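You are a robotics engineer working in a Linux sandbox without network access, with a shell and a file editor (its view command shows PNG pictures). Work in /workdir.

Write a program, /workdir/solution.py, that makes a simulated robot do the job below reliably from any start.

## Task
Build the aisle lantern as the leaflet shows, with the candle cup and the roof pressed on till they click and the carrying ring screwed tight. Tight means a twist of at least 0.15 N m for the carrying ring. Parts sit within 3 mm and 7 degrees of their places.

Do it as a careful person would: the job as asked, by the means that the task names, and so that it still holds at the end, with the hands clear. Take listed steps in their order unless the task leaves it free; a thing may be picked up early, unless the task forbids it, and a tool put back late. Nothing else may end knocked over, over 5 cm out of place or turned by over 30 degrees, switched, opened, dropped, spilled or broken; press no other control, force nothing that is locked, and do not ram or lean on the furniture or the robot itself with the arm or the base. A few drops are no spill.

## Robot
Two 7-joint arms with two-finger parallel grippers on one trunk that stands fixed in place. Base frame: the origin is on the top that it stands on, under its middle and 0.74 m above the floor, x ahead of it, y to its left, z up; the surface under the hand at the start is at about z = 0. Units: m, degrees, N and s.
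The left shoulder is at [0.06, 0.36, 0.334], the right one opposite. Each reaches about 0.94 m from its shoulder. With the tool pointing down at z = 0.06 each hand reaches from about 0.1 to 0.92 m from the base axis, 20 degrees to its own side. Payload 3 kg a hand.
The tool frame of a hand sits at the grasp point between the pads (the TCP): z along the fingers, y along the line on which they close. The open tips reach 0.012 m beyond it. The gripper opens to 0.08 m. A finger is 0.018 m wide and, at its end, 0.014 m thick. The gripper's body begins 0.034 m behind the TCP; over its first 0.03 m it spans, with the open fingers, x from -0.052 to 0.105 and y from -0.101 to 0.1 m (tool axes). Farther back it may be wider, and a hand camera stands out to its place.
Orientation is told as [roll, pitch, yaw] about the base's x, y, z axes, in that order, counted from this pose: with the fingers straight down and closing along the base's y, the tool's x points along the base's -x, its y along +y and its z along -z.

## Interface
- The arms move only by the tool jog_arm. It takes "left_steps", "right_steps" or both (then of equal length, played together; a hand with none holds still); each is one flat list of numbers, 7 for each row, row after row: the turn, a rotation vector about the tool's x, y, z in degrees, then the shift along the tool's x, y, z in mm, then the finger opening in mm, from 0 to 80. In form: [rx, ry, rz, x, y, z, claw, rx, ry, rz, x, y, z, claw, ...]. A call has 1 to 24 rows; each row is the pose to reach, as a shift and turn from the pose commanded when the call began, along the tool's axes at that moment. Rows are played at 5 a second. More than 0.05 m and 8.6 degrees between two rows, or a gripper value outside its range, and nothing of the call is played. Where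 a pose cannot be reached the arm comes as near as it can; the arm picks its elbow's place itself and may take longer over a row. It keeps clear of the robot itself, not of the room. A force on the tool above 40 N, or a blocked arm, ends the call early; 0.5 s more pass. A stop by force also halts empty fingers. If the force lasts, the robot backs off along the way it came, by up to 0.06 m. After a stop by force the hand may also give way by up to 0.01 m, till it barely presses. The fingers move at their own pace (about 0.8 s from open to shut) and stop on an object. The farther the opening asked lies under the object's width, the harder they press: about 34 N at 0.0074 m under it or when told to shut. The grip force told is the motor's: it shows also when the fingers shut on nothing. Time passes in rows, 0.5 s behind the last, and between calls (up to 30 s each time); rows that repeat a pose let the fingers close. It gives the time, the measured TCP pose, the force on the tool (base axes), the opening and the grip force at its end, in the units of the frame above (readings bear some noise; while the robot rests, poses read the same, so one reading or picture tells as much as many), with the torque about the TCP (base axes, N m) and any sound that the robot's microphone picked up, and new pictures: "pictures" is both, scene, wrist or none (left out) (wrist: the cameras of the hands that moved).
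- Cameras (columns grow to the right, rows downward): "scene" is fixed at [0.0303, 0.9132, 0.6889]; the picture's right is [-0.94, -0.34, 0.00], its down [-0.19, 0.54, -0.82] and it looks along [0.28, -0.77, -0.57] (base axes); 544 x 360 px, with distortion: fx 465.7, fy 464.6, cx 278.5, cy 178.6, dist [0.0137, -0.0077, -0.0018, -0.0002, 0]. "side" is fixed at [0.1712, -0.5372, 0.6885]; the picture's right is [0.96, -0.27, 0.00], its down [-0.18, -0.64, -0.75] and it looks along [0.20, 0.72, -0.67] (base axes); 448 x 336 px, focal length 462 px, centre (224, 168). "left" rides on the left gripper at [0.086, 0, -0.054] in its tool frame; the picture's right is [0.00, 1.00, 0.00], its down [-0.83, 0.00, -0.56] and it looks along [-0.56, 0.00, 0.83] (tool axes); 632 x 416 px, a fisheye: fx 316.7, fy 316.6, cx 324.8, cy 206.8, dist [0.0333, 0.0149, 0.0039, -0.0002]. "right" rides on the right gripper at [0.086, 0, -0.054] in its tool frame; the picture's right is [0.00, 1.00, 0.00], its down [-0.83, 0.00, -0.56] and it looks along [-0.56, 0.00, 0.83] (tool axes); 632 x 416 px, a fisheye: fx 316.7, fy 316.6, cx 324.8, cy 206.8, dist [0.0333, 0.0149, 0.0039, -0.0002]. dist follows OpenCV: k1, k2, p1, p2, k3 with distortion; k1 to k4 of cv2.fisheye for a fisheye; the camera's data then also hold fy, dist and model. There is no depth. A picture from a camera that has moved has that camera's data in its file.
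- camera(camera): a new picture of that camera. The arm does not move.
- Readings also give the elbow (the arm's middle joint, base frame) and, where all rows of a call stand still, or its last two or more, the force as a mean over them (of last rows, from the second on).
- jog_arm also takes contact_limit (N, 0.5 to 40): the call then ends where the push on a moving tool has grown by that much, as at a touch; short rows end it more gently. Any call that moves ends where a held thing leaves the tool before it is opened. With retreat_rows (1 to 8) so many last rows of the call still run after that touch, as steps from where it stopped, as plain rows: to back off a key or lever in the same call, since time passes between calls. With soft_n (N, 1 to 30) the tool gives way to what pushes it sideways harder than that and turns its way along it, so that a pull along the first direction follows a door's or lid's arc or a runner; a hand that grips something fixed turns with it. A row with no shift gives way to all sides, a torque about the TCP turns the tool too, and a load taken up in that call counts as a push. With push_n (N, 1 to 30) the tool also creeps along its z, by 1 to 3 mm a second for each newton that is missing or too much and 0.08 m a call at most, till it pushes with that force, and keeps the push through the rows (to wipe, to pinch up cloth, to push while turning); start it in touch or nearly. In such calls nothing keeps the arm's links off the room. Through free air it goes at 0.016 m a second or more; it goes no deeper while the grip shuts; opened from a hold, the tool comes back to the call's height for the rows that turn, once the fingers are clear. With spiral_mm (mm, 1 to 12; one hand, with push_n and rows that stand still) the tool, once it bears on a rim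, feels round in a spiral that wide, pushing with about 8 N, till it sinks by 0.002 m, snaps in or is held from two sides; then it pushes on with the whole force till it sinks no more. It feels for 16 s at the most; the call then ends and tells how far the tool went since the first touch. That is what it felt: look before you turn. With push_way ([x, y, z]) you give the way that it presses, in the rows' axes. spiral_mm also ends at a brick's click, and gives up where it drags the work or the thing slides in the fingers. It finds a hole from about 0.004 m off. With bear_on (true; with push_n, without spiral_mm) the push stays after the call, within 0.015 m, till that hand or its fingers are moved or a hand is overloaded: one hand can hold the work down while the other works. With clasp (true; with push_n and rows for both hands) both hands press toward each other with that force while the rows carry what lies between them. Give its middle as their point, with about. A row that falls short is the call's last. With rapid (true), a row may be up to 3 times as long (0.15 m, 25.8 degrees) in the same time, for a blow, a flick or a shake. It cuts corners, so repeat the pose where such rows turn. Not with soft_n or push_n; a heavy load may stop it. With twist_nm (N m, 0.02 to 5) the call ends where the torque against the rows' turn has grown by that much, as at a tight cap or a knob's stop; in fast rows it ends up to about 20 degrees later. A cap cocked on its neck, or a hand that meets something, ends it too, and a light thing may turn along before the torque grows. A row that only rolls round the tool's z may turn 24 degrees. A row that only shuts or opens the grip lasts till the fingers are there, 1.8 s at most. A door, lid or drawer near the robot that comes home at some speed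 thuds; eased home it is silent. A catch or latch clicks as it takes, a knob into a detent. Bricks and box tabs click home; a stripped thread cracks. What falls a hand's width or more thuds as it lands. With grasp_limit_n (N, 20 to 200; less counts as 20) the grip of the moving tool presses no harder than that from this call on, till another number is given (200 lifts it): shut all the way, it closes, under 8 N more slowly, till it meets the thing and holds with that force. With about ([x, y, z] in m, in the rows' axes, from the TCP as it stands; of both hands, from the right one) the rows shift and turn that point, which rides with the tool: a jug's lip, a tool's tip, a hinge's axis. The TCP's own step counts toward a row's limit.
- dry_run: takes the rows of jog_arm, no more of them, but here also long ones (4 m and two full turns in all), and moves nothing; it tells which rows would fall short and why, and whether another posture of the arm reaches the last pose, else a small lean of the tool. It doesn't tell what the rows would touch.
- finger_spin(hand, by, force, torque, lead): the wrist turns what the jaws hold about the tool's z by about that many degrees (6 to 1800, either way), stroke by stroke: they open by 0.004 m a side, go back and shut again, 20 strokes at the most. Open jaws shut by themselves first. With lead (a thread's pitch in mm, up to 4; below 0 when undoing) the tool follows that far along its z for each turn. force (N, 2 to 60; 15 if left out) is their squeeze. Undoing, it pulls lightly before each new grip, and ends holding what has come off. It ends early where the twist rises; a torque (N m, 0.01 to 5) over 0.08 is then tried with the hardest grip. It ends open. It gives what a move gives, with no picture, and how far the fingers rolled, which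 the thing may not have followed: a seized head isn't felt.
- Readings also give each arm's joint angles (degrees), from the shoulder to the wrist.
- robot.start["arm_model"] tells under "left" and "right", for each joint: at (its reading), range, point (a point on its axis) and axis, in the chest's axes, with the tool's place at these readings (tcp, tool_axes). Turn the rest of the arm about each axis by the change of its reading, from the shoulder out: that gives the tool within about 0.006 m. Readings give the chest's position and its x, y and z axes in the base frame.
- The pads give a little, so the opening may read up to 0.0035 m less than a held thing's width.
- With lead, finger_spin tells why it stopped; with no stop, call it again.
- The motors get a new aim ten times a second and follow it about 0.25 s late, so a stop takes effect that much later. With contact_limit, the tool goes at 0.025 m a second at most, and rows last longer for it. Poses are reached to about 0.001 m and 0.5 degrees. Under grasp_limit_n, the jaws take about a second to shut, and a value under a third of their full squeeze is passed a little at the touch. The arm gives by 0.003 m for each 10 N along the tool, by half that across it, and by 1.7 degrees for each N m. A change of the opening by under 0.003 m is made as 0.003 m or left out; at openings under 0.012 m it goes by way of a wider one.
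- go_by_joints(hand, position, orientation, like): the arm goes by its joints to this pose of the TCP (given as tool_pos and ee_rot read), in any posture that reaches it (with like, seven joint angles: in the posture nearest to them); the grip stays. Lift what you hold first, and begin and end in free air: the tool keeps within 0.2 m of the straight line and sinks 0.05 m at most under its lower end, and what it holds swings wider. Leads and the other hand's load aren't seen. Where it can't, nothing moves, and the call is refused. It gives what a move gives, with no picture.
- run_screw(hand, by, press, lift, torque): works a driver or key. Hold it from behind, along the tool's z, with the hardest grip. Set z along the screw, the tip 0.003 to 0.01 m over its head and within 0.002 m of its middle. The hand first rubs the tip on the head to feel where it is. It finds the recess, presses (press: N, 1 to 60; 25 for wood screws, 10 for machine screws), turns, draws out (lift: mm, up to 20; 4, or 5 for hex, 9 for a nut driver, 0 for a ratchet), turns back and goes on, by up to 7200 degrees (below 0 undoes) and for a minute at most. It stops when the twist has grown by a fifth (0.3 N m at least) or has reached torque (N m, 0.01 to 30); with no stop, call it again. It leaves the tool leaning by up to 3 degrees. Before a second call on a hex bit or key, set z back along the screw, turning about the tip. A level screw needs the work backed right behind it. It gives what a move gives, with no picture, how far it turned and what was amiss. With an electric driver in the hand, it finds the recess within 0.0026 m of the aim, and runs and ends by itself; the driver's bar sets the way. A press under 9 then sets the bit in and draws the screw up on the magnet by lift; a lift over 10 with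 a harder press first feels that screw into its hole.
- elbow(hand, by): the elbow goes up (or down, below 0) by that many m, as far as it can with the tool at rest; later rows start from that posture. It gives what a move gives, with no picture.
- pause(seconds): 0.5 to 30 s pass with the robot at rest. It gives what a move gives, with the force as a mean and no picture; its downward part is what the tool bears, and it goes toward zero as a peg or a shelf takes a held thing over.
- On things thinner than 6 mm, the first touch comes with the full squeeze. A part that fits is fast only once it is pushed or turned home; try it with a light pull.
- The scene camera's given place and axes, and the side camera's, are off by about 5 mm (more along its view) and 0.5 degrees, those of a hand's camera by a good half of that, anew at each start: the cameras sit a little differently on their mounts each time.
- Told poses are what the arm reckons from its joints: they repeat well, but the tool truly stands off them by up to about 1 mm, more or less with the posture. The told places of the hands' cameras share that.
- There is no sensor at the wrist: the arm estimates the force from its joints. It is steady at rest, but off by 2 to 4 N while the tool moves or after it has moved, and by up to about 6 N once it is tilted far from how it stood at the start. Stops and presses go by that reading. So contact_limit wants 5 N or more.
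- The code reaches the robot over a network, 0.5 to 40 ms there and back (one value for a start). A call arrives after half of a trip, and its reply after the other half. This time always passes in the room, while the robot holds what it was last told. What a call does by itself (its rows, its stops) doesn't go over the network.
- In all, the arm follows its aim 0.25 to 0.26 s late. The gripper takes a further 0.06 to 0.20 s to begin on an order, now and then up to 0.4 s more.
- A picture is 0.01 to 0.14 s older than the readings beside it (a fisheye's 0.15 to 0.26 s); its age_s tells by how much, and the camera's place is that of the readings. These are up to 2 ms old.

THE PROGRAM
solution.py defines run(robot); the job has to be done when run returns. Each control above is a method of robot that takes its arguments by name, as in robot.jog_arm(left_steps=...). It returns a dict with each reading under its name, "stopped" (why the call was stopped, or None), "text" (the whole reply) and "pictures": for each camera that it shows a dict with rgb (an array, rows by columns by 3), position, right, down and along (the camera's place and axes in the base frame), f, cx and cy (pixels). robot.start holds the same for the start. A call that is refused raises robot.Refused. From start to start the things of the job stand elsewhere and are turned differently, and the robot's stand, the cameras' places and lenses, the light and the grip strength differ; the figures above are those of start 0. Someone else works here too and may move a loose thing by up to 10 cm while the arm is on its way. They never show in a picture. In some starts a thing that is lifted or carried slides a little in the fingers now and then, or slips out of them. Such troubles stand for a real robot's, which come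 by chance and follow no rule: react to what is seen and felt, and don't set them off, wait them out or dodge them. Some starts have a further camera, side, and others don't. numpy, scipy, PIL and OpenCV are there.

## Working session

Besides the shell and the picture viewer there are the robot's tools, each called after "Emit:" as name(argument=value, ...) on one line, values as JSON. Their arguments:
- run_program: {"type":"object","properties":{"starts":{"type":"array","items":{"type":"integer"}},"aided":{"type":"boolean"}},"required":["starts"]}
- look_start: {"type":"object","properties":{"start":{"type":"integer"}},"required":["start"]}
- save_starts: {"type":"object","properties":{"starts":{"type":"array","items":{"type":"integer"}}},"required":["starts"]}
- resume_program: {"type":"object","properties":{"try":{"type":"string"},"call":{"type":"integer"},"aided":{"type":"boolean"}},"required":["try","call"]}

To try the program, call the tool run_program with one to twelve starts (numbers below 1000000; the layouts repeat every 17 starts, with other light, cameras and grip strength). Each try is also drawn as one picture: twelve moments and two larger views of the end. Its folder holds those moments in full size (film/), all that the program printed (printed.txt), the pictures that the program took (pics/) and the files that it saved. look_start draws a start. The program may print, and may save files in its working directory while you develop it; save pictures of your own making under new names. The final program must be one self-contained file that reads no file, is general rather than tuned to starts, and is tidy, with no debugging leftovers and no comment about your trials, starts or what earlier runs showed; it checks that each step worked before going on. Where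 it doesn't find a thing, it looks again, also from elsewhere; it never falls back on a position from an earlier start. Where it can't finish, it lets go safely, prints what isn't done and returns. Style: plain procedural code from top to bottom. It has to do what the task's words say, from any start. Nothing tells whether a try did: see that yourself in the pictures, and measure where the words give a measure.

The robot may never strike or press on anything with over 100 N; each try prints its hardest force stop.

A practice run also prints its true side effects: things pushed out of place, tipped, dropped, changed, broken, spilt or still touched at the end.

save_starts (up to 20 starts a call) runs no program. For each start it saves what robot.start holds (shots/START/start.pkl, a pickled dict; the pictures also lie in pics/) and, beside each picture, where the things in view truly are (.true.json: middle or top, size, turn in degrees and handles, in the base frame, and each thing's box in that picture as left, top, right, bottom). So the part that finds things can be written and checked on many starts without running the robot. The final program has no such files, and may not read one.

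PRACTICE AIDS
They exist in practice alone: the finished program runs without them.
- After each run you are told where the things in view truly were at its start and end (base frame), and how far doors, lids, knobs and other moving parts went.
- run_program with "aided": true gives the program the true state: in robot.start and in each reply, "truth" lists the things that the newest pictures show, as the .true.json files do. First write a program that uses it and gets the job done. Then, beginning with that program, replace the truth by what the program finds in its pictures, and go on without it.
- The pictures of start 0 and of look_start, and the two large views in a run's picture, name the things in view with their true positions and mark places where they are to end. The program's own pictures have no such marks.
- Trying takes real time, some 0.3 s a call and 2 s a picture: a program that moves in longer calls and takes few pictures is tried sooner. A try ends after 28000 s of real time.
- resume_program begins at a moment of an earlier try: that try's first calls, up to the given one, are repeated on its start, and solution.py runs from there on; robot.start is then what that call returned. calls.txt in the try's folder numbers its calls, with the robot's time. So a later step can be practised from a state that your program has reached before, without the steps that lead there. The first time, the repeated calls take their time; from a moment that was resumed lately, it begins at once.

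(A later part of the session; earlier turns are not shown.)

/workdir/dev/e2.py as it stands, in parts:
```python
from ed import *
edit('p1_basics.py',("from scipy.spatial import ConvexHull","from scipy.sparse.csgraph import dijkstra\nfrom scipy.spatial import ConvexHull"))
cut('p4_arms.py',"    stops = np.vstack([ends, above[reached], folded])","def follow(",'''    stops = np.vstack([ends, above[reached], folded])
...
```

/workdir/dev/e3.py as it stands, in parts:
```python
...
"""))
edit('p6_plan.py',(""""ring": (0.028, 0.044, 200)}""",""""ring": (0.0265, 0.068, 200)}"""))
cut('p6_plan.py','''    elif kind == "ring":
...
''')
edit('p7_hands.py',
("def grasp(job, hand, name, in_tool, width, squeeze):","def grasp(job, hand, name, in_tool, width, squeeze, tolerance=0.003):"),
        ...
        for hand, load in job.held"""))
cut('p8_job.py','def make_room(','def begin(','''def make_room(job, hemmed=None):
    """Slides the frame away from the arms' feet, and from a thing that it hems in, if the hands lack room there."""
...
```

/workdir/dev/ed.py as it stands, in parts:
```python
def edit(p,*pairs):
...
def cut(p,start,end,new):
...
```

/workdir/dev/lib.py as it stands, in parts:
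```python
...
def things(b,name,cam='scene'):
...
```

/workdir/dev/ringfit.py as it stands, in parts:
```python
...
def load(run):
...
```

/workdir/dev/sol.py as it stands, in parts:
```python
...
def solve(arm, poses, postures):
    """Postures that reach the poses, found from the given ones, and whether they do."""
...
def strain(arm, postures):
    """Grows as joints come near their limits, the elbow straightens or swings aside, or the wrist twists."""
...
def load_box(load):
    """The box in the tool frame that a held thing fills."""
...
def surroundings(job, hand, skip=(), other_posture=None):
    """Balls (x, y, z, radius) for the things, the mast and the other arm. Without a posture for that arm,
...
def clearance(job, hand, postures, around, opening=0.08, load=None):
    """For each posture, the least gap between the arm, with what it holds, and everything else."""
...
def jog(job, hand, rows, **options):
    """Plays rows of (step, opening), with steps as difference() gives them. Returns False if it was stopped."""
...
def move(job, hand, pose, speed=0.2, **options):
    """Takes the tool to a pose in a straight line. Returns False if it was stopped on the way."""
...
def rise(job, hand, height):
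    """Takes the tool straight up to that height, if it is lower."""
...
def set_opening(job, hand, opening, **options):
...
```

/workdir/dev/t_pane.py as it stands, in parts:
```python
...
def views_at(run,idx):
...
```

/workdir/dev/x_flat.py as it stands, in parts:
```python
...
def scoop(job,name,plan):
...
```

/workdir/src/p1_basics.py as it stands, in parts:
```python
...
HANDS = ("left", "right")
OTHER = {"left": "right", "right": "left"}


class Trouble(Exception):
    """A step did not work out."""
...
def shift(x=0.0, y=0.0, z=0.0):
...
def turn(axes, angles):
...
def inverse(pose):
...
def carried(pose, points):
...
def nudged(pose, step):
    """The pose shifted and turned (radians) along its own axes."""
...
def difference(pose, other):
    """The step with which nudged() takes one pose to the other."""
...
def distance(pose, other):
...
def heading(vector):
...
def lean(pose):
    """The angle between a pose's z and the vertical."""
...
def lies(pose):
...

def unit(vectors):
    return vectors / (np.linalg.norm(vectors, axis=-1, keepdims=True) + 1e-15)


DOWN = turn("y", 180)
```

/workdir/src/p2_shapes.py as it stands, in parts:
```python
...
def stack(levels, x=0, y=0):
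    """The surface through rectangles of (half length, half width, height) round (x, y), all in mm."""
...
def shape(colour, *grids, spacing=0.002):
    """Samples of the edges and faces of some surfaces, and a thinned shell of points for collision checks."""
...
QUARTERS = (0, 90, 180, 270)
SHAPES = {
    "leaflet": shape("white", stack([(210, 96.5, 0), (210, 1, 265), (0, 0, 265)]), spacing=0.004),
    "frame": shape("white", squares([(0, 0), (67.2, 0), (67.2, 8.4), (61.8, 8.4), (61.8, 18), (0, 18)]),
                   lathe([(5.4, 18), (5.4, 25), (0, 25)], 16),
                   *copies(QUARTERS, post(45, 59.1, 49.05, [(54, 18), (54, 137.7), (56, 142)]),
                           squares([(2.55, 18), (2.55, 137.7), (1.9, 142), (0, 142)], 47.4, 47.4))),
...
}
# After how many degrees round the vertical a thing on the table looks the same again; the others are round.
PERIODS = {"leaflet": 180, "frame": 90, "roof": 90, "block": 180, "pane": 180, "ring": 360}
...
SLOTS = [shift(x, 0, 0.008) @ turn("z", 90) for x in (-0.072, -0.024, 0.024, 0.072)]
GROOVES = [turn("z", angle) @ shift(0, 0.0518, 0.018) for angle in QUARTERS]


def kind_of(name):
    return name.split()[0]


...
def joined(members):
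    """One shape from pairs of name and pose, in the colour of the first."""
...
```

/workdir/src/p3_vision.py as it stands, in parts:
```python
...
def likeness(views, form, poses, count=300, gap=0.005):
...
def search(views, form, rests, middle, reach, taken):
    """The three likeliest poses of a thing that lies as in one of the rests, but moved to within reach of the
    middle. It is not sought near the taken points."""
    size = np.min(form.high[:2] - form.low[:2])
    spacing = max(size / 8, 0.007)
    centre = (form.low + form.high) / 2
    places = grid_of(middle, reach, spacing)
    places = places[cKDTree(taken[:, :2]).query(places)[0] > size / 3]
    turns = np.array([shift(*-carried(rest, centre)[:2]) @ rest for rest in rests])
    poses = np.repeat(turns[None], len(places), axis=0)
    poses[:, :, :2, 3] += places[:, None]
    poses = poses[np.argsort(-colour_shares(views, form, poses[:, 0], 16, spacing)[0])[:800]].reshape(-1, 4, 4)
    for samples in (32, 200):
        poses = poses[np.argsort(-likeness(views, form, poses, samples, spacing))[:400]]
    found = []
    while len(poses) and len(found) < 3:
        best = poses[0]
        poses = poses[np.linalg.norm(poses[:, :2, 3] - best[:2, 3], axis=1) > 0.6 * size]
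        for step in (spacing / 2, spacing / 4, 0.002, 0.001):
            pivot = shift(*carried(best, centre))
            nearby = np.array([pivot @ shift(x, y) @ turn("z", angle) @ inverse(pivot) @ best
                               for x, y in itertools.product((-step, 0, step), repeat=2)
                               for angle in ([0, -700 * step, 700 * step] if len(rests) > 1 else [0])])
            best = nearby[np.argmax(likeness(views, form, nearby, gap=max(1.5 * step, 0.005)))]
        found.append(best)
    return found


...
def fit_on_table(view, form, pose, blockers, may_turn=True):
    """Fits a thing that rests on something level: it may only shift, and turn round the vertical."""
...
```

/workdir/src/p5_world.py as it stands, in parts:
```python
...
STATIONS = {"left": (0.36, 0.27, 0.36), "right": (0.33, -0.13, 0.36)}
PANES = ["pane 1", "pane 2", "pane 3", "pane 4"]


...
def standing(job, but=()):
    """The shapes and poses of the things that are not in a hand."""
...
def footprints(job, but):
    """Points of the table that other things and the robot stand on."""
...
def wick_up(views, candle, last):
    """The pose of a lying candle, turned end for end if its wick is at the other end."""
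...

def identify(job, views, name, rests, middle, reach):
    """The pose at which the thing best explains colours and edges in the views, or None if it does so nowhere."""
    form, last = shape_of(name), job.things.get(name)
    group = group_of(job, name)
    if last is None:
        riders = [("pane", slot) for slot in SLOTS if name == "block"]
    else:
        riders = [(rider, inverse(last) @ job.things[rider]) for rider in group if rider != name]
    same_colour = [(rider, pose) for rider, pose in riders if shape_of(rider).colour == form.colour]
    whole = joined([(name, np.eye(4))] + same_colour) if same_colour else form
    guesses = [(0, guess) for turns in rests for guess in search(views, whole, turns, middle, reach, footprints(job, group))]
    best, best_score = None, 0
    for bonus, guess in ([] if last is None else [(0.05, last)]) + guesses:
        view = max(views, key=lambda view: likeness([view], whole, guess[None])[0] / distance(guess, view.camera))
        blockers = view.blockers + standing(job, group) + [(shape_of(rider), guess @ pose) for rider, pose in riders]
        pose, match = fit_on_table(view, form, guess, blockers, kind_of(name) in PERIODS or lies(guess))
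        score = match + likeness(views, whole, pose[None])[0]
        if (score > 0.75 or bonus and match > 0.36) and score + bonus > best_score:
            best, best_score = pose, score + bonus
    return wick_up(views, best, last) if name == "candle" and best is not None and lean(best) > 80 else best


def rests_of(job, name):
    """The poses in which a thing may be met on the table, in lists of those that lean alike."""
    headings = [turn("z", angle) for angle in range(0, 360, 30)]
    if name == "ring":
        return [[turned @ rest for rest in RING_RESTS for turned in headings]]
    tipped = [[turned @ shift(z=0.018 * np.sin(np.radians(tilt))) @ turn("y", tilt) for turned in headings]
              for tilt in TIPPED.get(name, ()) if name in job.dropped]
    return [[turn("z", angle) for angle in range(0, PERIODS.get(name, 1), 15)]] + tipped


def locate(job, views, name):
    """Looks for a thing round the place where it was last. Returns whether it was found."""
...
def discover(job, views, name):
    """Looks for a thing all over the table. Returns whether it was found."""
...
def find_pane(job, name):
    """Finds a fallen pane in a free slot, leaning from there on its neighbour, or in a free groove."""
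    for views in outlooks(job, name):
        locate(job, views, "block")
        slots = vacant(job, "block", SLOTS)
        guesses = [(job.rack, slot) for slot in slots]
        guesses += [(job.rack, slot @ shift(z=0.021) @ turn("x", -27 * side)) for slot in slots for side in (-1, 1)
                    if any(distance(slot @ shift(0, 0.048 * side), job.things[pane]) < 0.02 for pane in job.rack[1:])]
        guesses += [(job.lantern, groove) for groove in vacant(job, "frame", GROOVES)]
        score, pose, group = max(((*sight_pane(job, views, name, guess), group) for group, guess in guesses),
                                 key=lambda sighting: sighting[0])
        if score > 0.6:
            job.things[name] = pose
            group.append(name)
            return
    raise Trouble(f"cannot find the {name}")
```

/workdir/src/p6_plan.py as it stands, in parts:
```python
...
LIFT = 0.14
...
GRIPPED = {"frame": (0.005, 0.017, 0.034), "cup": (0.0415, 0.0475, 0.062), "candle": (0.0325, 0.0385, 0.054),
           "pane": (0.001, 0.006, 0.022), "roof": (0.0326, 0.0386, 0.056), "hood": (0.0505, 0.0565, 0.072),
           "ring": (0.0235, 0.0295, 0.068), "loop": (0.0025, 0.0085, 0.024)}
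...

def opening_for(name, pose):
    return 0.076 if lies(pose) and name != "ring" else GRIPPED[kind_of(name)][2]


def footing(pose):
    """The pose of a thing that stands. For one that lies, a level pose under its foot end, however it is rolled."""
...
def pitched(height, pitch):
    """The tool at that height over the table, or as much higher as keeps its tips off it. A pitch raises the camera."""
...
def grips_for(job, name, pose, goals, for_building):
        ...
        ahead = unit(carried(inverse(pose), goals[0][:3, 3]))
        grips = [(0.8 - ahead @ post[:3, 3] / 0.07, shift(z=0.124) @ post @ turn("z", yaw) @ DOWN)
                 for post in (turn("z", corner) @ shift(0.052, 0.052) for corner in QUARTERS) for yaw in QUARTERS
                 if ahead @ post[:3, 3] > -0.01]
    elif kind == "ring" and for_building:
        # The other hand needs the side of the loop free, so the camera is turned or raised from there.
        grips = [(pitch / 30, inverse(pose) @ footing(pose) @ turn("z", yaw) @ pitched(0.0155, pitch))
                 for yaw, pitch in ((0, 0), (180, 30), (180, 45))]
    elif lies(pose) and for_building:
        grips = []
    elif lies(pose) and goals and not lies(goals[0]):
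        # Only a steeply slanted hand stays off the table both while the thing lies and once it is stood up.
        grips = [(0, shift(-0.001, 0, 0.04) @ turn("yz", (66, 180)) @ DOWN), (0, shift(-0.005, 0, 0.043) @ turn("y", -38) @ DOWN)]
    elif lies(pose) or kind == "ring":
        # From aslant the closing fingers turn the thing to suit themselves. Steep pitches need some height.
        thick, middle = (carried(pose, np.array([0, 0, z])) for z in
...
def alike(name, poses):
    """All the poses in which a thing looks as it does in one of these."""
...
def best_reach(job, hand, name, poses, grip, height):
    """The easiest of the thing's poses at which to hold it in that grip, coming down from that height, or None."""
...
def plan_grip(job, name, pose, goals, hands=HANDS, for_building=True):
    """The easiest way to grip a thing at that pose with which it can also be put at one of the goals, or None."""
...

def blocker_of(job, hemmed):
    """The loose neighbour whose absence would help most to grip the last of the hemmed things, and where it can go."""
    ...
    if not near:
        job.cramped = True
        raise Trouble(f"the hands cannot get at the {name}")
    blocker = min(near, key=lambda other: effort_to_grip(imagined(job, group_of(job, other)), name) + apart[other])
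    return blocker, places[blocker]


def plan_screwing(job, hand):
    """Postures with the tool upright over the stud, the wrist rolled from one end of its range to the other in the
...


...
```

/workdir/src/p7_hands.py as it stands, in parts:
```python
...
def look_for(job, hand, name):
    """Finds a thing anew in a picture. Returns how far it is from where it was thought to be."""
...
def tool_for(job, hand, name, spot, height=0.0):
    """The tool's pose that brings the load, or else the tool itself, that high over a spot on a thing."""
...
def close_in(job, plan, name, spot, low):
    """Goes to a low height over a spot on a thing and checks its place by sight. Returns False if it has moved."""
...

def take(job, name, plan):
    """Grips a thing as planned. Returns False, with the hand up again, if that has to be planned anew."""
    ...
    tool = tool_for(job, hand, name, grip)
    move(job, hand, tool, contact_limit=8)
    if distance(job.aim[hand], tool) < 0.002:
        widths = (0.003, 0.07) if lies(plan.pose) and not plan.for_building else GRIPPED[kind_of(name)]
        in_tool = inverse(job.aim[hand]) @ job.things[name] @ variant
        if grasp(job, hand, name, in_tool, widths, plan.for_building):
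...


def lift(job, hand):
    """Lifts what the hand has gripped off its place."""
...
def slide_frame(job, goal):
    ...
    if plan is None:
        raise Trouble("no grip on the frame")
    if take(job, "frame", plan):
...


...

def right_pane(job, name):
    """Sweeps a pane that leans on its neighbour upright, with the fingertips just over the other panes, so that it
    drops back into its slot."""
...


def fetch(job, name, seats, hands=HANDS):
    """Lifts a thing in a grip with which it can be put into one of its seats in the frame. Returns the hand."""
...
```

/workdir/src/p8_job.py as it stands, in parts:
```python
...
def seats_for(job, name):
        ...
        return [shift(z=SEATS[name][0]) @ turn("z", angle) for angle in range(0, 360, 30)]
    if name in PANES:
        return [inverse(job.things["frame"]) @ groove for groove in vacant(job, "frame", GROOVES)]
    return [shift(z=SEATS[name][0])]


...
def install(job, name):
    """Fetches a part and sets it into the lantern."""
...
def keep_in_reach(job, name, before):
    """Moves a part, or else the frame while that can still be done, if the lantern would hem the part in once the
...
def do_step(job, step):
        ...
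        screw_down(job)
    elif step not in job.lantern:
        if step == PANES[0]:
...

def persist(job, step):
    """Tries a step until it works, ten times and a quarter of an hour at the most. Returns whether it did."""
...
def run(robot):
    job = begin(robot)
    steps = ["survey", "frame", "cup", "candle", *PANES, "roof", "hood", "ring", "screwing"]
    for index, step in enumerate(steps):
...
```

View /workdir/view/s.png

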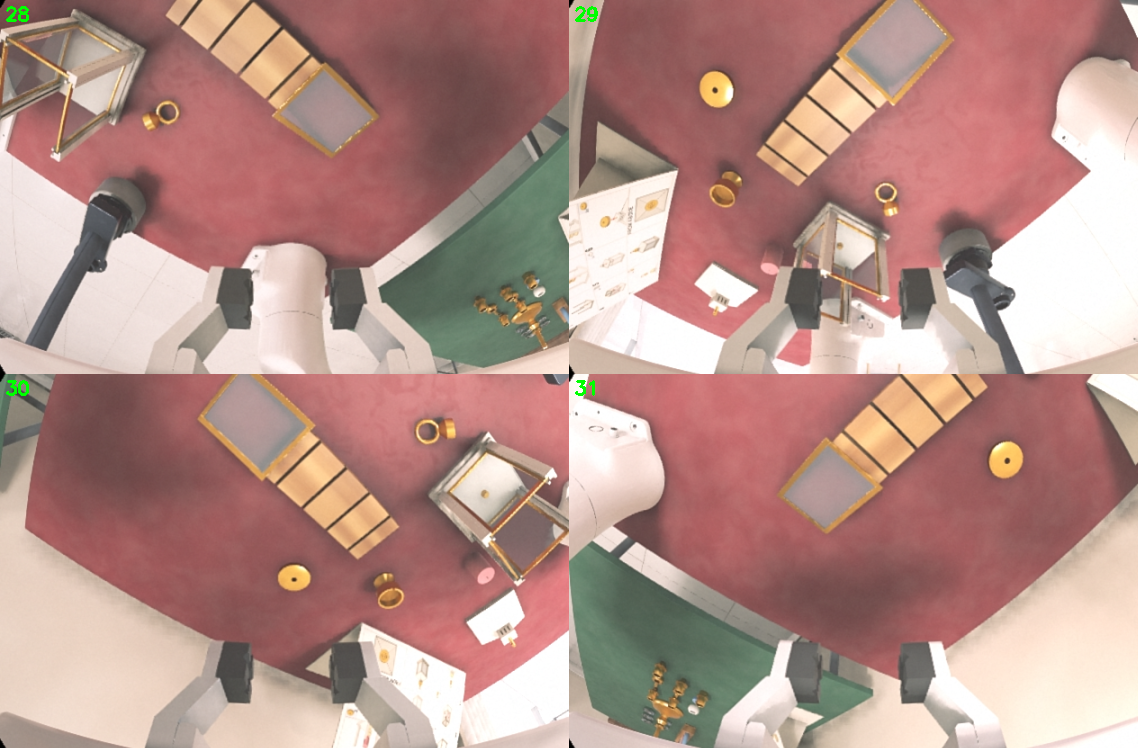

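Emit:
run_program(starts=[0,1,13,5], aided=true)

```text
start 0: the program ran to its end; ended at 298 s after 176 calls; force stops 0; side effects: none; picture: runs/030_start0/film.png
truly, at the start (base frame, m): lantern frame middle [0.179, 0.191, 0.072], turned -88.0 degrees; votive candle middle [0.295, 0.24, 0.026], turned 149.0 degrees; lantern pane middle [0.379, 0.02, 0.07], turned -6.0 degrees; lantern pane middle [0.374, -0.024, 0.07], turned -6.0 degrees; lantern pane middle [0.368, -0.075, 0.07], turned -6.0 degrees; lantern pane middle [0.363, -0.119, 0.07], turned -6.0 degrees; chimney hood middle [0.523, -0.002, 0.006], turned -123.0 degrees; candle cup middle [0.436, 0.133, 0.024], turned 61.0 degrees; lantern roof middle [0.338, 0.445, 0.046], turned -97.0 degrees; carrying ring middle [0.21, -0.006, 0.01], turned 56.0 degrees; leaflet middle [0.615, 0.392, 0.133], turned -86.0 degrees; pane block middle [0.371, -0.049, 0.016], turned -96.0 degrees
truly, at the end (base frame, m): lantern frame middle [0.223, 0.114, 0.072], turned -88.0 degrees; votive candle middle [0.295, 0.24, 0.026], turned 149.0 degrees; lantern pane middle [0.225, 0.062, 0.08], turned 2.0 degrees; lantern pane middle [0.275, 0.116, 0.08], turned 92.0 degrees; lantern pane middle [0.221, 0.166, 0.08], turned 2.0 degrees; lantern pane middle [0.362, -0.131, 0.002], turned -7.0 degrees; chimney hood middle [0.523, -0.002, 0.006], turned -123.0 degrees; candle cup middle [0.437, 0.14, 0.024], turned 59.0 degrees; lantern roof middle [0.338, 0.445, 0.046], turned -97.0 degrees; carrying ring middle [0.21, -0.006, 0.01], turned 56.0 degrees; pane block middle [0.379, 0.029, 0.016], turned -97.0 degrees

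start 1: the program ran to its end; ended at 291 s after 169 calls; force stops 0; side effects: none; picture: runs/030_start1/film.png
truly, at the start (base frame, m): lantern frame middle [0.324, 0.023, 0.072], turned 5.0 degrees; votive candle middle [0.218, 0.204, 0.026], turned 6.0 degrees; lantern pane middle [0.38, -0.096, 0.07], turned 5.0 degrees; lantern pane middle [0.384, -0.14, 0.07], turned 5.0 degrees; lantern pane middle [0.388, -0.191, 0.07], turned 5.0 degrees; lantern pane middle [0.392, -0.236, 0.07], turned 5.0 degrees; chimney hood middle [0.19, -0.112, 0.006], turned 166.0 degrees; candle cup middle [0.393, 0.176, 0.024], turned 132.0 degrees; lantern roof middle [0.356, 0.386, 0.046], turned 158.0 degrees; carrying ring middle [0.49, -0.063, 0.01], turned 41.0 degrees; leaflet middle [0.618, 0.239, 0.133], turned -97.0 degrees; pane block middle [0.386, -0.166, 0.016], turned -85.0 degrees
truly, at the end (base frame, m): lantern frame middle [0.315, 0.06, 0.072], turned 15.0 degrees; votive candle middle [0.218, 0.204, 0.026], turned 6.0 degrees; lantern pane middle [0.329, 0.009, 0.08], turned 15.0 degrees; lantern pane middle [0.265, 0.046, 0.08], turned 106.0 degrees; lantern pane middle [0.365, 0.072, 0.08], turned -76.0 degrees; lantern pane middle [0.362, -0.297, 0.002], turned 3.0 degrees; chimney hood middle [0.19, -0.112, 0.006], turned 166.0 degrees; candle cup middle [0.393, 0.176, 0.024], turned 132.0 degrees; lantern roof middle [0.356, 0.386, 0.046], turned 158.0 degrees; carrying ring middle [0.49, -0.063, 0.01], turned 41.0 degrees; pane block middle [0.404, -0.087, 0.016], turned -75.0 degrees

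start 13: the program ran to its end; ended at 363 s after 217 calls; force stops 0; side effects: none; picture: runs/030_start13/film.png
truly, at the start (base frame, m): lantern frame middle [0.181, 0.104, 0.072], turned 61.0 degrees; votive candle middle [0.358, 0.43, 0.026], turned -78.0 degrees; lantern pane middle [0.344, -0.021, 0.07], turned 21.0 degrees; lantern pane middle [0.36, -0.063, 0.07], turned 21.0 degrees; lantern pane middle [0.379, -0.111, 0.07], turned 21.0 degrees; lantern pane middle [0.395, -0.152, 0.07], turned 21.0 degrees; chimney hood middle [0.346, 0.211, 0.006], turned -119.0 degrees; candle cup middle [0.45, 0.266, 0.024], turned 114.0 degrees; lantern roof middle [0.235, 0.466, 0.046], turned 10.0 degrees; carrying ring middle [0.224, -0.077, 0.01], turned -130.0 degrees; leaflet middle [0.611, 0.491, 0.133], turned -94.0 degrees; pane block middle [0.37, -0.087, 0.016], turned -69.0 degrees
truly, at the end (base frame, m): lantern frame middle [0.215, 0.126, 0.072], turned 61.0 degrees; votive candle middle [0.358, 0.43, 0.026], turned -78.0 degrees; lantern pane middle [0.261, 0.102, 0.08], turned 61.0 degrees; lantern pane middle [0.24, 0.172, 0.08], turned 152.0 degrees; lantern pane middle [0.19, 0.08, 0.08], turned -29.0 degrees; lantern pane middle [0.262, -0.125, 0.017], turned -44.0 degrees; chimney hood middle [0.346, 0.211, 0.006], turned -119.0 degrees; candle cup middle [0.45, 0.266, 0.024], turned 114.0 degrees; lantern roof middle [0.235, 0.466, 0.046], turned 10.0 degrees; carrying ring middle [0.223, -0.082, 0.013], turned -140.0 degrees; pane block middle [0.37, -0.087, 0.016], turned -69.0 degrees

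start 5: the program ran to its end; ended at 339 s after 203 calls; force stops 0; side effects: lantern pane is still touched; picture: runs/030_start5/film.png
truly, at the start (base frame, m): lantern frame middle [0.374, 0.249, 0.072], turned 87.0 degrees; votive candle middle [0.224, 0.337, 0.026], turned 73.0 degrees; lantern pane middle [0.392, 0.036, 0.07], turned 13.0 degrees; lantern pane middle [0.402, -0.007, 0.07], turned 13.0 degrees; lantern pane middle [0.413, -0.057, 0.07], turned 13.0 degrees; lantern pane middle [0.423, -0.1, 0.07], turned 13.0 degrees; chimney hood middle [0.237, 0.19, 0.006], turned -162.0 degrees; candle cup middle [0.165, 0.418, 0.024], turned 76.0 degrees; lantern roof middle [0.382, 0.431, 0.046], turned -79.0 degrees; carrying ring middle [0.208, -0.118, 0.01], turned 173.0 degrees; leaflet middle [0.584, 0.517, 0.133], turned -95.0 degrees
truly, at the end (base frame, m): lantern frame middle [0.374, 0.249, 0.072], turned 87.0 degrees; votive candle middle [0.224, 0.337, 0.026], turned 73.0 degrees; lantern pane middle [0.371, 0.197, 0.08], turned -3.0 degrees; lantern pane middle [0.322, 0.252, 0.08], turned 87.0 degrees; lantern pane middle [0.426, 0.246, 0.08], turned 87.0 degrees; lantern pane middle [0.393, 0.037, 0.198], turned 14.0 degrees; chimney hood middle [0.237, 0.19, 0.006], turned -162.0 degrees; candle cup middle [0.165, 0.418, 0.024], turned 76.0 degrees; lantern roof middle [0.382, 0.431, 0.046], turned -79.0 degrees; carrying ring middle [0.208, -0.118, 0.01], turned 173.0 degrees; pane block middle [0.407, -0.032, 0.016], turned -77.0 degrees
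```

```bash
cd /workdir/runs; for s in 0 1 13 5; do echo == $s; sed -n '/DROP/,$p' 030_start$s/trace.txt | grep -v '^    \|^  File\|look ' | cut -c1-170; done
```

```text
== 0
DROP 0 1
#31 pane [0.354, -0.206, 0.002] -6.0 90 foot in block [-0.096 -0.001  0.002] head [-0.219 -0.002  0.002] err(-0.5,-0.4,-0.0;-0)
  [posture off] left [36.  3.  1. 80.  1. 97. 26.] [-11.   0.  12.  -0.  -1.   0.   1.]
#32 pane [0.354, -0.206, 0.002] -6.0 90 foot in block [-0.096 -0.001  0.002] head [-0.219 -0.002  0.002] err(-0.5,-0.4,-0.0;-0)
 down None [0.3581, -0.1645, 0.0197] [1.0, 1.0, 1.2]
 push [0.3583, -0.1649, 0.0151] [0.7, 0.3, 5.0]
#33 pane [0.354, -0.207, 0.002] -6.0 90 foot in block [-0.097 -0.001  0.002] head [-0.22  -0.002  0.002] err(-0.5,-0.4,-0.0;-0)
 dragged True [0.3678, -0.0787, 0.0149] [-0.6, -4.3, 6.1] goal foot [-0.008  0.     0.033]
#34 pane [0.362, -0.131, 0.002] -7.0 90 foot in block [-0.021 -0.001  0.002] head [-0.144 -0.     0.002] err(-8.5,-78.4,-0.0;1)
#38 pane [0.362, -0.131, 0.002] -7.0 90 foot in block [-0.021 -0.001  0.002] head [-0.144 -0.     0.002] err(-8.5,-78.4,-0.0;1)
Traceback (most recent call last):
AttributeError: 'NoneType' object has no attribute 'hand'
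END calls 176 pics 39 sim 298.1 real 493 cpu 30
== 1
DROP 0 1
#28 pane [0.398, -0.316, 0.018] 5.0 106 foot in block [-0.091  0.     0.035] head [-0.209 -0.     0.001] err(-0.5,-0.3,-0.0;-0)
#29 pane [0.338, -0.36, 0.002] 10.0 90 foot in block [-0.128  0.069  0.002] head [-0.25   0.058  0.002] err(-0.5,-0.3,-0.0;-0)
 down None [0.3307, -0.3191, 0.0193] [-2.1, 0.8, 2.3]
 push [0.3309, -0.3193, 0.0154] [-1.7, 1.8, 5.6]
#30 pane [0.338, -0.36, 0.002] 10.0 90 foot in block [-0.128  0.069  0.002] head [-0.25   0.058  0.002] err(-0.5,-0.3,-0.0;-0)
 dragged True [0.388, -0.1983, 0.0138] [-0.2, -11.7, 4.9] goal foot [-0.008  0.     0.033]
#31 pane [0.362, -0.297, 0.002] 3.0 90 foot in block [-0.067  0.032  0.002] head [-0.19   0.036  0.002] err(-18.5,-79.3,-0.0;-10)
#35 pane [0.362, -0.297, 0.002] 3.0 90 foot in block [-0.067  0.032  0.002] head [-0.19   0.036  0.002] err(-18.5,-79.3,-0.0;-10)
Traceback (most recent call last):
AttributeError: 'NoneType' object has no attribute 'hand'
END calls 169 pics 36 sim 291.4 real 472 cpu 30
== 13
DROP 0 1
#31 pane [0.429, -0.23, 0.018] 22.0 105 foot in block [-0.095 -0.003  0.034] head [-0.214 -0.006  0.002] err(-0.3,-0.1,0.0;-0)
#32 pane [0.429, -0.23, 0.018] 22.0 105 foot in block [-0.095 -0.003  0.034] head [-0.214 -0.006  0.002] err(-0.3,-0.1,0.0;-0)
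 down None [0.4144, -0.1929, 0.0461] [-1.7, -1.6, 1.8]
 push [0.4142, -0.1933, 0.0446] [-0.8, -1.2, 4.8]
#33 pane [0.428, -0.231, 0.018] 21.0 105 foot in block [-0.096 -0.003  0.034] head [-0.215 -0.004  0.002] err(-0.3,-0.1,0.0;-0)
 dragged True [0.3789, -0.1133, 0.0473] [0.1, -2.7, 3.5] goal foot [-0.008 -0.     0.033]
#34 pane [0.394, -0.154, 0.034] 21.0 90 foot in block [-0.01   0.001  0.034] head [-0.133  0.001  0.034] err(-0.3,-0.1,0.0;-0)
#38 pane [0.394, -0.154, 0.034] 21.0 90 foot in block [-0.01   0.001  0.034] head [-0.133  0.001  0.034] err(-0.3,-0.1,0.0;-0)
 scoop plan ('right', np.float64(0.3975615197085602), 0)
#40 pane [0.394, -0.154, 0.034] 21.0 90 foot in block [-0.01   0.001  0.034] head [-0.133  0.001  0.034] err(-0.3,-0.1,0.0;-0)
 step True [-0.4, -0.4, 0.5]
#41 pane [0.394, -0.154, 0.034] 21.0 90 foot in block [-0.01   0.001  0.034] head [-0.133  0.001  0.034] err(-0.3,-0.1,0.0;-0)
 step True [-0.6, -1.4, -0.1]
#42 pane [0.394, -0.154, 0.034] 21.0 90 foot in block [-0.01   0.001  0.034] head [-0.133  0.001  0.034] err(-0.3,-0.1,0.0;-0)
 step True [-1.4, -1.3, -3.2]
#43 pane [0.39, -0.145, 0.059] 21.0 65 foot in block [-0.006  0.002  0.033] head [-0.117  0.001  0.085] err(-0.3,-0.1,0.0;-0)
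 grasp True 0.0026
 in hand true-vs-planned [  0.5   0.2 -12.2   0.   -0.2   0.1] measured [-0.3 -0.1 -0.9 -0.  -0.5 -0.3]
  [216 t361 ] ['stopped in row 2 (right hand): the held thing left the tool; the commanded pose is now the']
Traceback (most recent call last):
sol.Trouble: the pane 1 slipped out of the fingers
END calls 217 pics 51 sim 362.8 real 623 cpu 30
== 5
DROP 0 1
#28 pane [0.444, -0.178, 0.019] 16.0 106 foot in block [-0.091 -0.     0.036] head [-0.209 -0.006  0.002] err(0.1,-0.2,0.0;0)
#29 pane [0.444, -0.178, 0.019] 16.0 106 foot in block [-0.091 -0.     0.036] head [-0.209 -0.006  0.002] err(0.1,-0.2,0.0;0)
 down None [0.4328, -0.1399, 0.0476] [-0.6, 0.6, -0.2]
 push [0.4334, -0.1393, 0.0457] [-3.0, -0.9, 4.9]
#30 pane [0.445, -0.178, 0.018] 16.0 106 foot in block [-0.092 -0.001  0.035] head [-0.21  -0.007  0.001] err(0.1,-0.2,0.0;0)
 dragged True [0.4136, -0.0598, 0.0473] [-0.4, -1.2, 6.7] goal foot [-0.008  0.     0.033]
#31 pane [0.424, -0.101, 0.034] 13.0 90 foot in block [-0.009 -0.001  0.034] head [-0.132 -0.001  0.034] err(0.1,-0.2,0.0;0)
#35 pane [0.424, -0.101, 0.034] 13.0 90 foot in block [-0.009 -0.001  0.034] head [-0.132 -0.001  0.034] err(0.1,-0.2,0.0;0)
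 scoop plan ('left', np.float64(0.1384821960865587), 0)
#37 pane [0.424, -0.101, 0.034] 13.0 90 foot in block [-0.009 -0.001  0.034] head [-0.132 -0.001  0.034] err(0.1,-0.2,0.0;0)
 step True [1.1, -1.1, 2.3]
#38 pane [0.424, -0.101, 0.034] 13.0 90 foot in block [-0.009 -0.001  0.034] head [-0.132 -0.001  0.034] err(0.1,-0.2,0.0;0)
 step True [-0.5, -2.7, -0.3]
#39 pane [0.424, -0.101, 0.034] 13.0 90 foot in block [-0.009 -0.001  0.034] head [-0.132 -0.001  0.034] err(0.1,-0.2,0.0;0)
 step True [2.2, -2.9, -0.8]
#40 pane [0.423, -0.091, 0.059] 13.0 65 foot in block [-0.005 -0.002  0.033] head [-0.117 -0.002  0.085] err(0.1,-0.2,0.0;0)
 grasp True 0.0027
 in hand true-vs-planned [  1.    0.1 -12.4   0.1  -0.1   0.2] measured [-0.1  0.3 -0.3  0.2 -0.1 -0.2]
Traceback (most recent call last):
sol.Trouble: no place to put the pane 1 down
END calls 203 pics 48 sim 339.2 real 577 cpu 28
```

```bash
cd /workdir/dev; grep FAIL /tmp/k2/g*.txt; grep -c OK /tmp/k2/g*.txt; python3 - <<'E'
import pickle,glob,numpy as np,cv2
import sol
from sol import *
seen={}
for f in sorted(glob.glob('/workdir/runs/02[3-9]_start*/state.pkl')):
    s=int(f.split('start')[1].split('/')[0])%17
    if s in seen: continue
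    try: S,C=pickle.load(open(f,'rb'))
    except Exception as e: continue
    if not S: continue
    seen[s]=S[max(S)]['table']
pickle.dump(seen,open('tables.pkl','wb'))
for s in sorted(seen):
    t=seen[s]; out=[]
    for x in (0.2,0.35,0.5):
        ys=np.arange(-1,1,0.002); ok=np.all(np.column_stack([np.full(len(ys),x),ys])@t[:,:2].T+t[:,2]<0,axis=1); out.append(np.round(ys[ok][[0,-1]],3).tolist() if ok.any() else None)
    xs=np.arange(-0.5,1,0.002); ok=np.all(np.column_stack([xs,np.full(len(xs),-0.17)])@t[:,:2].T+t[:,2]<0,axis=1)
    print(s,out,np.round(xs[ok][[0,-1]],3),len(t))
E
```

```text
/tmp/k2/g0.txt:FAIL (0, 'frame', 3) [0.115 0.166] | frame: no grip on the frame (3s)
/tmp/k2/g0.txt:FAIL (2, 'hood', 3) [ 0.03  -0.162] | hood: the hands cannot get at the hood (155s)
/tmp/k2/g0.txt:FAIL (2, 'hood', 4) [ 0.083 -0.234] | hood: the hands cannot get at the hood (125s)
/tmp/k2/g0.txt:FAIL (2, 'ring', 2) [0.006 0.15 ] | ring: no clear way for the left arm | ring: the hands cannot get at the ring (969s)
/tmp/k2/g1.txt:FAIL (11, 'frame', 3) [ 0.168 -0.046] fr:l-0.2/-0 cu:r2.4/-0 ca:l0.7/-0 pa:l0.9/-0 pa:l1.1/-0 ro:r1.5/-0 ho:l0.4/-0 | ring: the hands cannot get at the ring (279s)
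/tmp/k2/g1.txt:FAIL (11, 'frame', 4) [ 0.21  -0.069] fr:l-0.1/-0 cu:r2.4/-0 ca:l0.7/-0 pa:l0.9/-0 pa:l1.0/-0 ro:r1.5/-0 ho:l0.4/-0 | ring: the hands cannot get at the ring (259s)
/tmp/k2/g0.txt:26
/tmp/k2/g1.txt:79
0 [[-0.504, 0.816], [-0.506, 0.818], [-0.506, 0.818]] [-0.082  0.776] 19
1 [[-0.598, 0.7], [-0.602, 0.702], [-0.604, 0.704]] [-0.08   0.774] 20
2 [[-0.496, 0.794], [-0.498, 0.794], [-0.498, 0.794]] [-0.128  0.718] 14
3 [[-0.698, 0.598], [-0.702, 0.598], [-0.704, 0.598]] [-0.08   0.768] 17
4 [[-0.592, 0.7], [-0.624, 0.702], [-0.624, 0.702]] [0.026 0.768] 19
5 [[-0.446, 0.854], [-0.456, 0.854], [-0.458, 0.85]] [-0.08   0.768] 22
6 [[-0.496, 0.798], [-0.502, 0.798], [-0.504, 0.798]] [-0.124  0.718] 20
7 [[-0.496, 0.794], [-0.498, 0.794], [-0.498, 0.782]] [-0.08   0.764] 16
8 [[-0.6, 0.696], [-0.606, 0.698], [-0.608, 0.698]] [-0.08   0.768] 21
9 [[-0.494, 0.794], [-0.494, 0.792], [-0.494, 0.788]] [-0.074  0.764] 12
10 [[-0.596, 0.602], [-0.452, 0.754], [-0.304, 0.904]] [-0.258  0.634] 16
11 [[-0.594, 0.694], [-0.598, 0.694], [-0.598, 0.694]] [-0.074  0.768] 19
12 [[-0.508, 0.804], [-0.508, 0.804], [-0.508, 0.804]] [-0.084  0.768] 15
13 [[-0.496, 0.798], [-0.504, 0.798], [-0.504, 0.798]] [-0.076  0.768] 19
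14 [[-0.6, 0.604], [-0.456, 0.752], [-0.31, 0.9]] [-0.248  0.638] 14
15 [[-0.45, 0.852], [-0.45, 0.852], [-0.452, 0.85]] [-0.084  0.768] 15
16 [[-0.6, 0.594], [-0.452, 0.744], [-0.304, 0.894]] [-0.258  0.634] 17
```

```bash
cd /workdir/dev; cp -r ../src ../src_bak_0530; python3 - <<'E'
from ed import *
edit('p1_basics.py',('''def unit(vectors):''','''def lies_flat(name, pose):
    return name in PANES and lean(pose) > 55


def unit(vectors):'''),('''OTHER = {"left": "right", "right": "left"}
''','''OTHER = {"left": "right", "right": "left"}
PANES = ["pane 1", "pane 2", "pane 3", "pane 4"]
'''))
edit('p2_shapes.py',('''# After how many degrees''','''GLASS = shape("white", stack([(0, 0, 7), (41.5, 1.5, 7), (41.5, 1.5, 116), (0, 0, 116)]))
# After how many degrees'''),
('''GROOVES = [turn("z", angle) @ shift(0, 0.0518, 0.018) for angle in QUARTERS]
''','''GROOVES = [turn("z", angle) @ shift(0, 0.0518, 0.018) for angle in QUARTERS]
# A pane lying on the table with its head toward x, and where on the block it can lie with its head jutting out.
FLAT = shift(z=0.0015) @ turn("xz", (90, 90))
PERCHES = [turn("z", angle + side) @ shift(x, y, 0.0317) @ FLAT for side in (0, 180)
           for angle, x, y in ((0, 0.008, 0), (90, -0.0375, 0), (90, -0.0375, 0.045), (90, -0.0375, -0.045))]
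'''))
edit('p3_vision.py',('''    size = np.min(form.high[:2] - form.low[:2])
''','''    size = min(extent for extent in (form.high - form.low)[:2] if extent > 0.01)
'''))
edit('p5_world.py',('''PANES = ["pane 1", "pane 2", "pane 3", "pane 4"]
''',''),
('''    whole = joined([(name, np.eye(4))] + same_colour) if same_colour else form
    guesses = [(0, guess) for turns in rests for guess in search(views, whole, turns, middle, reach, footprints(job, group))]
''','''    whole = joined([(name, np.eye(4))] + same_colour) if same_colour else GLASS if name in PANES else form
    taken = footprints(job, group + ["block"] * (name in PANES))
    guesses = [(0, guess) for turns in rests for guess in search(views, whole, turns, middle, reach, taken)]
'''),
('''    return wick_up(views, best, last) if name == "candle" and best is not None and lean(best) > 80 else best
''','''    if best is None or abs(lean(best) - 90) > 5 or kind_of(name) not in ("candle", "pane"):
        return best
    return wick_up(views, best, last) if name == "candle" else foot_nearest(best, last)
'''),
('''def identify(''','''def foot_nearest(pane, last):
    """The pose of a flat pane, turned end for end if that brings its foot nearer to where it was."""
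    return min(pane, pane @ shift(z=0.123) @ turn("y", 180), key=lambda pose: distance(pose, last))


def identify('''),
('''    tipped = [[turned''','''    if name in PANES:
        return [[turned @ shift(z=foot) @ FLAT @ turn("x", slope) for turned in headings]
                for foot, slope in ((0, 0), (0.0317, 0), (0.034, 16), (0.048, 23))]
    tipped = [[turned'''),
('''    """Finds a fallen pane in a free slot, leaning from there on its neighbour, or in a free groove."""''',
 '''    """Finds a fallen pane in a free slot, leaning from there on its neighbour, in a free groove, or lying flat."""'''),
('''            group.append(name)
            return
''','''            group.append(name)
            return
        if locate(job, views, name) or (len(views) > 4 and discover(job, views, name)):
            return
'''))
edit('p6_plan.py',('''

def opening_for''','''# A flat pane is gripped with its head tipped up by this much; the hand first stands this far off that grip.
TIPPED_UP, STAND_OFF = turn("x", -45), shift(0, -0.055, 0.032)


def opening_for'''),
('''    elif lies(pose) and for_building:
''','''    elif lies_flat(name, pose):
        grips = [(abs(pitch) / 30, np.array([STAND_OFF @ TIPPED_UP @ turn("z", side) @ pitched(0.119, pitch) for side in (0, 180)]))
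                 for pitch in (0, 15, -15)]
    elif lies(pose) and for_building:
'''),
('''def blocker_of(''','''def out_of_reach(job, name):
    """Breaks off the step, and allows wider swings of the elbows from now on."""
    job.cramped = True
    raise Trouble(f"the hands cannot get at the {name}")


def blocker_of('''),
('''        job.cramped = True
        raise Trouble(f"the hands cannot get at the {name}")
    blocker =''','''        out_of_reach(job, name)
    blocker ='''),
('''def plan_screwing(''','''def perches_for(job, pane):
    """Where a flat pane can be dragged so that its head juts out: on the block if it rests on that, else at the
    edge of the table."""
    if pane[2, 3] > 0.02:
        return [job.things["block"] @ perch for perch in PERCHES]
    perches = []
    for angle, aside in itertools.product((90, 180, 270), (0, -0.1, 0.1)):
        outward = shift(*pane[:2, 3]) @ turn("z", heading(job.wall) + angle) @ shift(y=aside)
        room = -(job.table[:, :2] @ outward[:2, 3] + job.table[:, 2]) / np.maximum(job.table[:, :2] @ outward[:2, 0], 1e-6)
        perches.append(outward @ shift(room.min() - 0.085) @ FLAT)
    return perches


def pressing(pane):
    """The upright tool with its tips a little over the foot end of a flat pane."""
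    return shift(*carried(pane, np.array([0, 0, 0.02]))) @ shift(z=0.026) @ turn("z", heading(pane[:3, 2])) @ DOWN


def plan_drag(job, name, perch):
    """The easiest way to press on a flat pane and drag it to a perch without running into anything, or None."""
    pane, plans = job.things[name], []
    for hand, roll in itertools.product(HANDS, (0, 180)):
        first, last = (pressing(pose) @ turn("z", roll) for pose in (pane, perch))
        plan = best_reach(job, hand, name, pane[None], inverse(pane) @ first, LIFT)
        if plan is None:
            continue
        path = plan.postures[-1:]
        for part in np.linspace(0.1, 1, 10):
            posture, reached = solve(job.arms[hand], nudged(first, part * difference(first, last))[None], path[-1:])
            plan.cost += strain(job.arms[hand], posture[0]) / 10 if reached[0] else np.inf
            path = np.vstack([path, posture])
        swept = load_box(SimpleNamespace(name=name, in_tool=inverse(last) @ shift(z=0.012) @ perch))
        if plan.cost < 5 and clearance(job, hand, path[2:], surroundings(job, hand, [name]), load=swept).min() > 0.006:
            plan.last = last
            plans.append(plan)
    return min(plans, key=lambda plan: plan.cost, default=None)


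def plan_screwing('''))
edit('p7_hands.py',('''def take(job, name, plan):''','''def scoop(job, hand, name):
    """Slips the lower finger under the head of a flat pane and tips the pane up. Returns the tool's pose at the end."""
    pane = job.things[name]
    tool = pane @ inverse(STAND_OFF) @ inverse(pane) @ job.aim[hand]
    if move(job, hand, pane @ shift(0, -0.065, 0.01) @ inverse(pane) @ tool, contact_limit=8):
        move(job, hand, tool, contact_limit=8)
        job.things[name] = pane @ TIPPED_UP
    return tool


def take(job, name, plan):'''),
('''    move(job, hand, tool, contact_limit=8)
    if distance(job.aim[hand], tool) < 0.002:
        widths = (0.003, 0.07) if lies(plan.pose) and not plan.for_building else GRIPPED[kind_of(name)]
''','''    if move(job, hand, tool, contact_limit=8) and lies_flat(name, plan.pose):
        tool = scoop(job, hand, name)
    if distance(job.aim[hand], tool) < 0.002:
        widths = (0.003, 0.07) if lies(plan.pose) and not plan.for_building else GRIPPED[kind_of(name)]
'''),
('''        raise Trouble("no grip on the frame")''','''        out_of_reach(job, "frame")'''),
('''        raise Trouble(f"the hands cannot get at the {name}")
    hand = plan.hand''','''        out_of_reach(job, name)
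    hand = plan.hand'''),
('''def fetch(''','''def drag_pane(job, name, plan):
    """Presses on a flat pane with the fingertips and drags it as planned; one that slopes is first drawn straight up."""
    hand = plan.hand
    spot = inverse(footing(job.things[name])) @ plan.tool
    set_opening(job, hand, 0.044)
    if close_in(job, plan, name, spot, 0.03):
        pane = job.things[name]
        move(job, hand, tool_for(job, hand, name, spot), contact_limit=8)
        jog(job, hand, [(np.zeros(6), 0.044)] * 20, push_n=5)
        for aim in [shift(*pane[:3, 2] * -0.035) @ job.aim[hand]] * int(lean(pane) > 95) + [plan.last]:
            if job.aim[hand][2, 3] > plan.last[2, 3] - 0.03:
                move(job, hand, shift(z=job.aim[hand][2, 3] - aim[2, 3]) @ aim, 0.03, push_n=5)
        job.things[name] = (shift(z=0.0317 * (job.aim[hand][2, 3] > 0.03)) @ shift(*job.aim[hand][:2, 3])
                            @ turn("z", heading(pane[:3, 2]) + heading(job.aim[hand][:3, 0]) - heading(plan.tool[:3, 0]))
                            @ shift(-0.02) @ FLAT)
        rise(job, hand, 0.2)
        look_for(job, hand, name)


def raise_pane(job, name):
    """Lifts a flat pane if its head juts out where a hand can get under it, or else drags it to such a place."""
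    pane = job.things[name]
    ends = np.array([(0, 0, 0), (0, 0, 0.123)])
    ways = [(np.abs(carried(perch, ends) - carried(pane, ends)).max(), perch) for perch in perches_for(job, pane)
            if perch[:3, 2] @ pane[:3, 2] > -0.7]
    for way, perch in sorted(ways, key=lambda pair: pair[0]):
        there = pane if way < 0.012 else perch
        # At the table's edge the hand may dip below the top, so the grip is planned as if on the block.
        plan = plan_grip(job, name, shift(z=0.0332 - there[2, 3]) @ there, [])
        if plan and there is pane:
            plan.pose, plan.tool = pane, pane @ inverse(plan.pose) @ plan.tool
            if take(job, name, plan):
                lift(job, plan.hand)
            return
        plan = plan and plan_drag(job, name, perch)
        if plan:
            drag_pane(job, name, plan)
            return
    out_of_reach(job, name)


def fetch('''),
('''            right_pane(job, name)
''','''            (raise_pane if lies_flat(name, job.things[name]) else right_pane)(job, name)
'''))
cut('p8_job.py','''    elif step not in job.lantern:''','''def persist''','''    elif step == "clearing":
        for name in (*PANES, "roof"):
            keep_in_reach(job, name, [])
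        keep_in_reach(job, "ring", ["roof", "hood"])
        keep_in_reach(job, "hood", ["roof"])
    elif step in PANES:
        # The panes are all alike. One that has fallen flat waits until the others are out of its way.
        loose = sorted((name for name in PANES if name not in job.lantern), key=lambda name: lies_flat(name, job.things[name]))
        if len(loose) >= len(PANES) - PANES.index(step):
            install(job, loose[0])
    else:
        install(job, step)


''')
edit('p8_job.py',('"candle", *PANES, "roof", "hood", "ring", "screwing"]','"candle", "clearing", *PANES, "roof", "hood", "ring", "screwing"]'))
E
python3 build.py; grep -n "job.lantern.append\|group.append" ../src/*.py; cat > t_flat.py <<'E'
from ringfit import *
from t_pane import views_at
import time
def true_flat(L,i):
    for l in L[i::-1][:4]:
        for t in l[2].get('truth') or []:
            if t['name']=='lantern pane' and t['tilt']>40: return shift(*t['centre'])@turn('z',t['yaw'])@turn('x',t['tilt'])@shift(z=-0.0615)
def test(run,idx,off=(0.04,0.03)):
    job,views,L=views_at(run,idx); T=true_flat(L,idx[-1])
    name=[p for p in PANES if p not in job.lantern][0]
    for p in PANES:
        if p in job.rack: job.rack.remove(p)
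    job.things[name]=shift(*T[:2,3],0.1)@shift(*off); t0=time.time()
    b=job.things['block']; rb=locate(job,views,'block'); db=difference(b,job.things['block']); job.things['block']=b
    r=locate(job,views,name); P=job.things[name]; ends=np.array([(0,0,0),(0,0,0.123)])
    view=views[0]; bl=view.blockers+standing(job,[name])
    print(run,idx,r,'lean',round(lean(P)),round(lean(T)),'z',round(P[2,3],3),np.round((carried(P,ends)-carried(T,ends))*1000).ravel(),'like',np.round(likeness(views,GLASS,P[None]),2),'match',[round(fit_on_table(v,SHAPES['pane'],P,v.blockers)[1],2) for v in views],'block',rb,np.round(db[:2]*1000,1),f'{time.time()-t0:.1f}s')
if __name__=='__main__':
  for run,groups in (('030_start0',[range(28,32),[32],[33],[34],range(35,39)]),('030_start1',[range(25,29),[29],[31],range(32,36)]),('030_start13',[range(28,32),[32],[34],range(35,39),[39],[40],[41]]),('030_start5',[range(25,29),[29],[31],range(32,36),[36],[37],[38]])):
    for g in groups: test(run,list(g))
E
OMP_NUM_THREADS=1 python3 t_flat.py 2>&1 | sed 's/np.float64//g'
```

```text
2090 lines
../src/p5_world.py:274:            group.append(name)
../src/p8_job.py:119:    job.lantern.append(name)
../src/p8_job.py:233:    job.lantern.append("ring")
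030_start0 [28, 29, 30, 31] True lean 90 90 z 0.001 [ 0. -1. -1. -1. -1. -1.] like [0.67] match [(0.71), (0.76), (0.8), (0.7)] block True [ 0.3 -0.1] 3.0s
Traceback (most recent call last):
  File "/workdir/dev/t_flat.py", line 20, in <module>
    for g in groups: test(run,list(g))
                     ~~~~^^^^^^^^^^^^^
  File "/workdir/dev/t_flat.py", line 9, in test
    job,views,L=views_at(run,idx); T=true_flat(L,idx[-1])
                ~~~~~~~~^^^^^^^^^
  File "/workdir/dev/t_pane.py", line 6, in views_at
    job,v=view_of(L,S,i); v.maps=colour_maps(v,table_behind(v,job.table,v.blockers)); vs.append(v)
          ~~~~~~~^^^^^^^
  File "/workdir/dev/ringfit.py", line 7, in view_of
    tag,h,r=L[i]; st=S[i]
                     ~^^^
KeyError: 32
```

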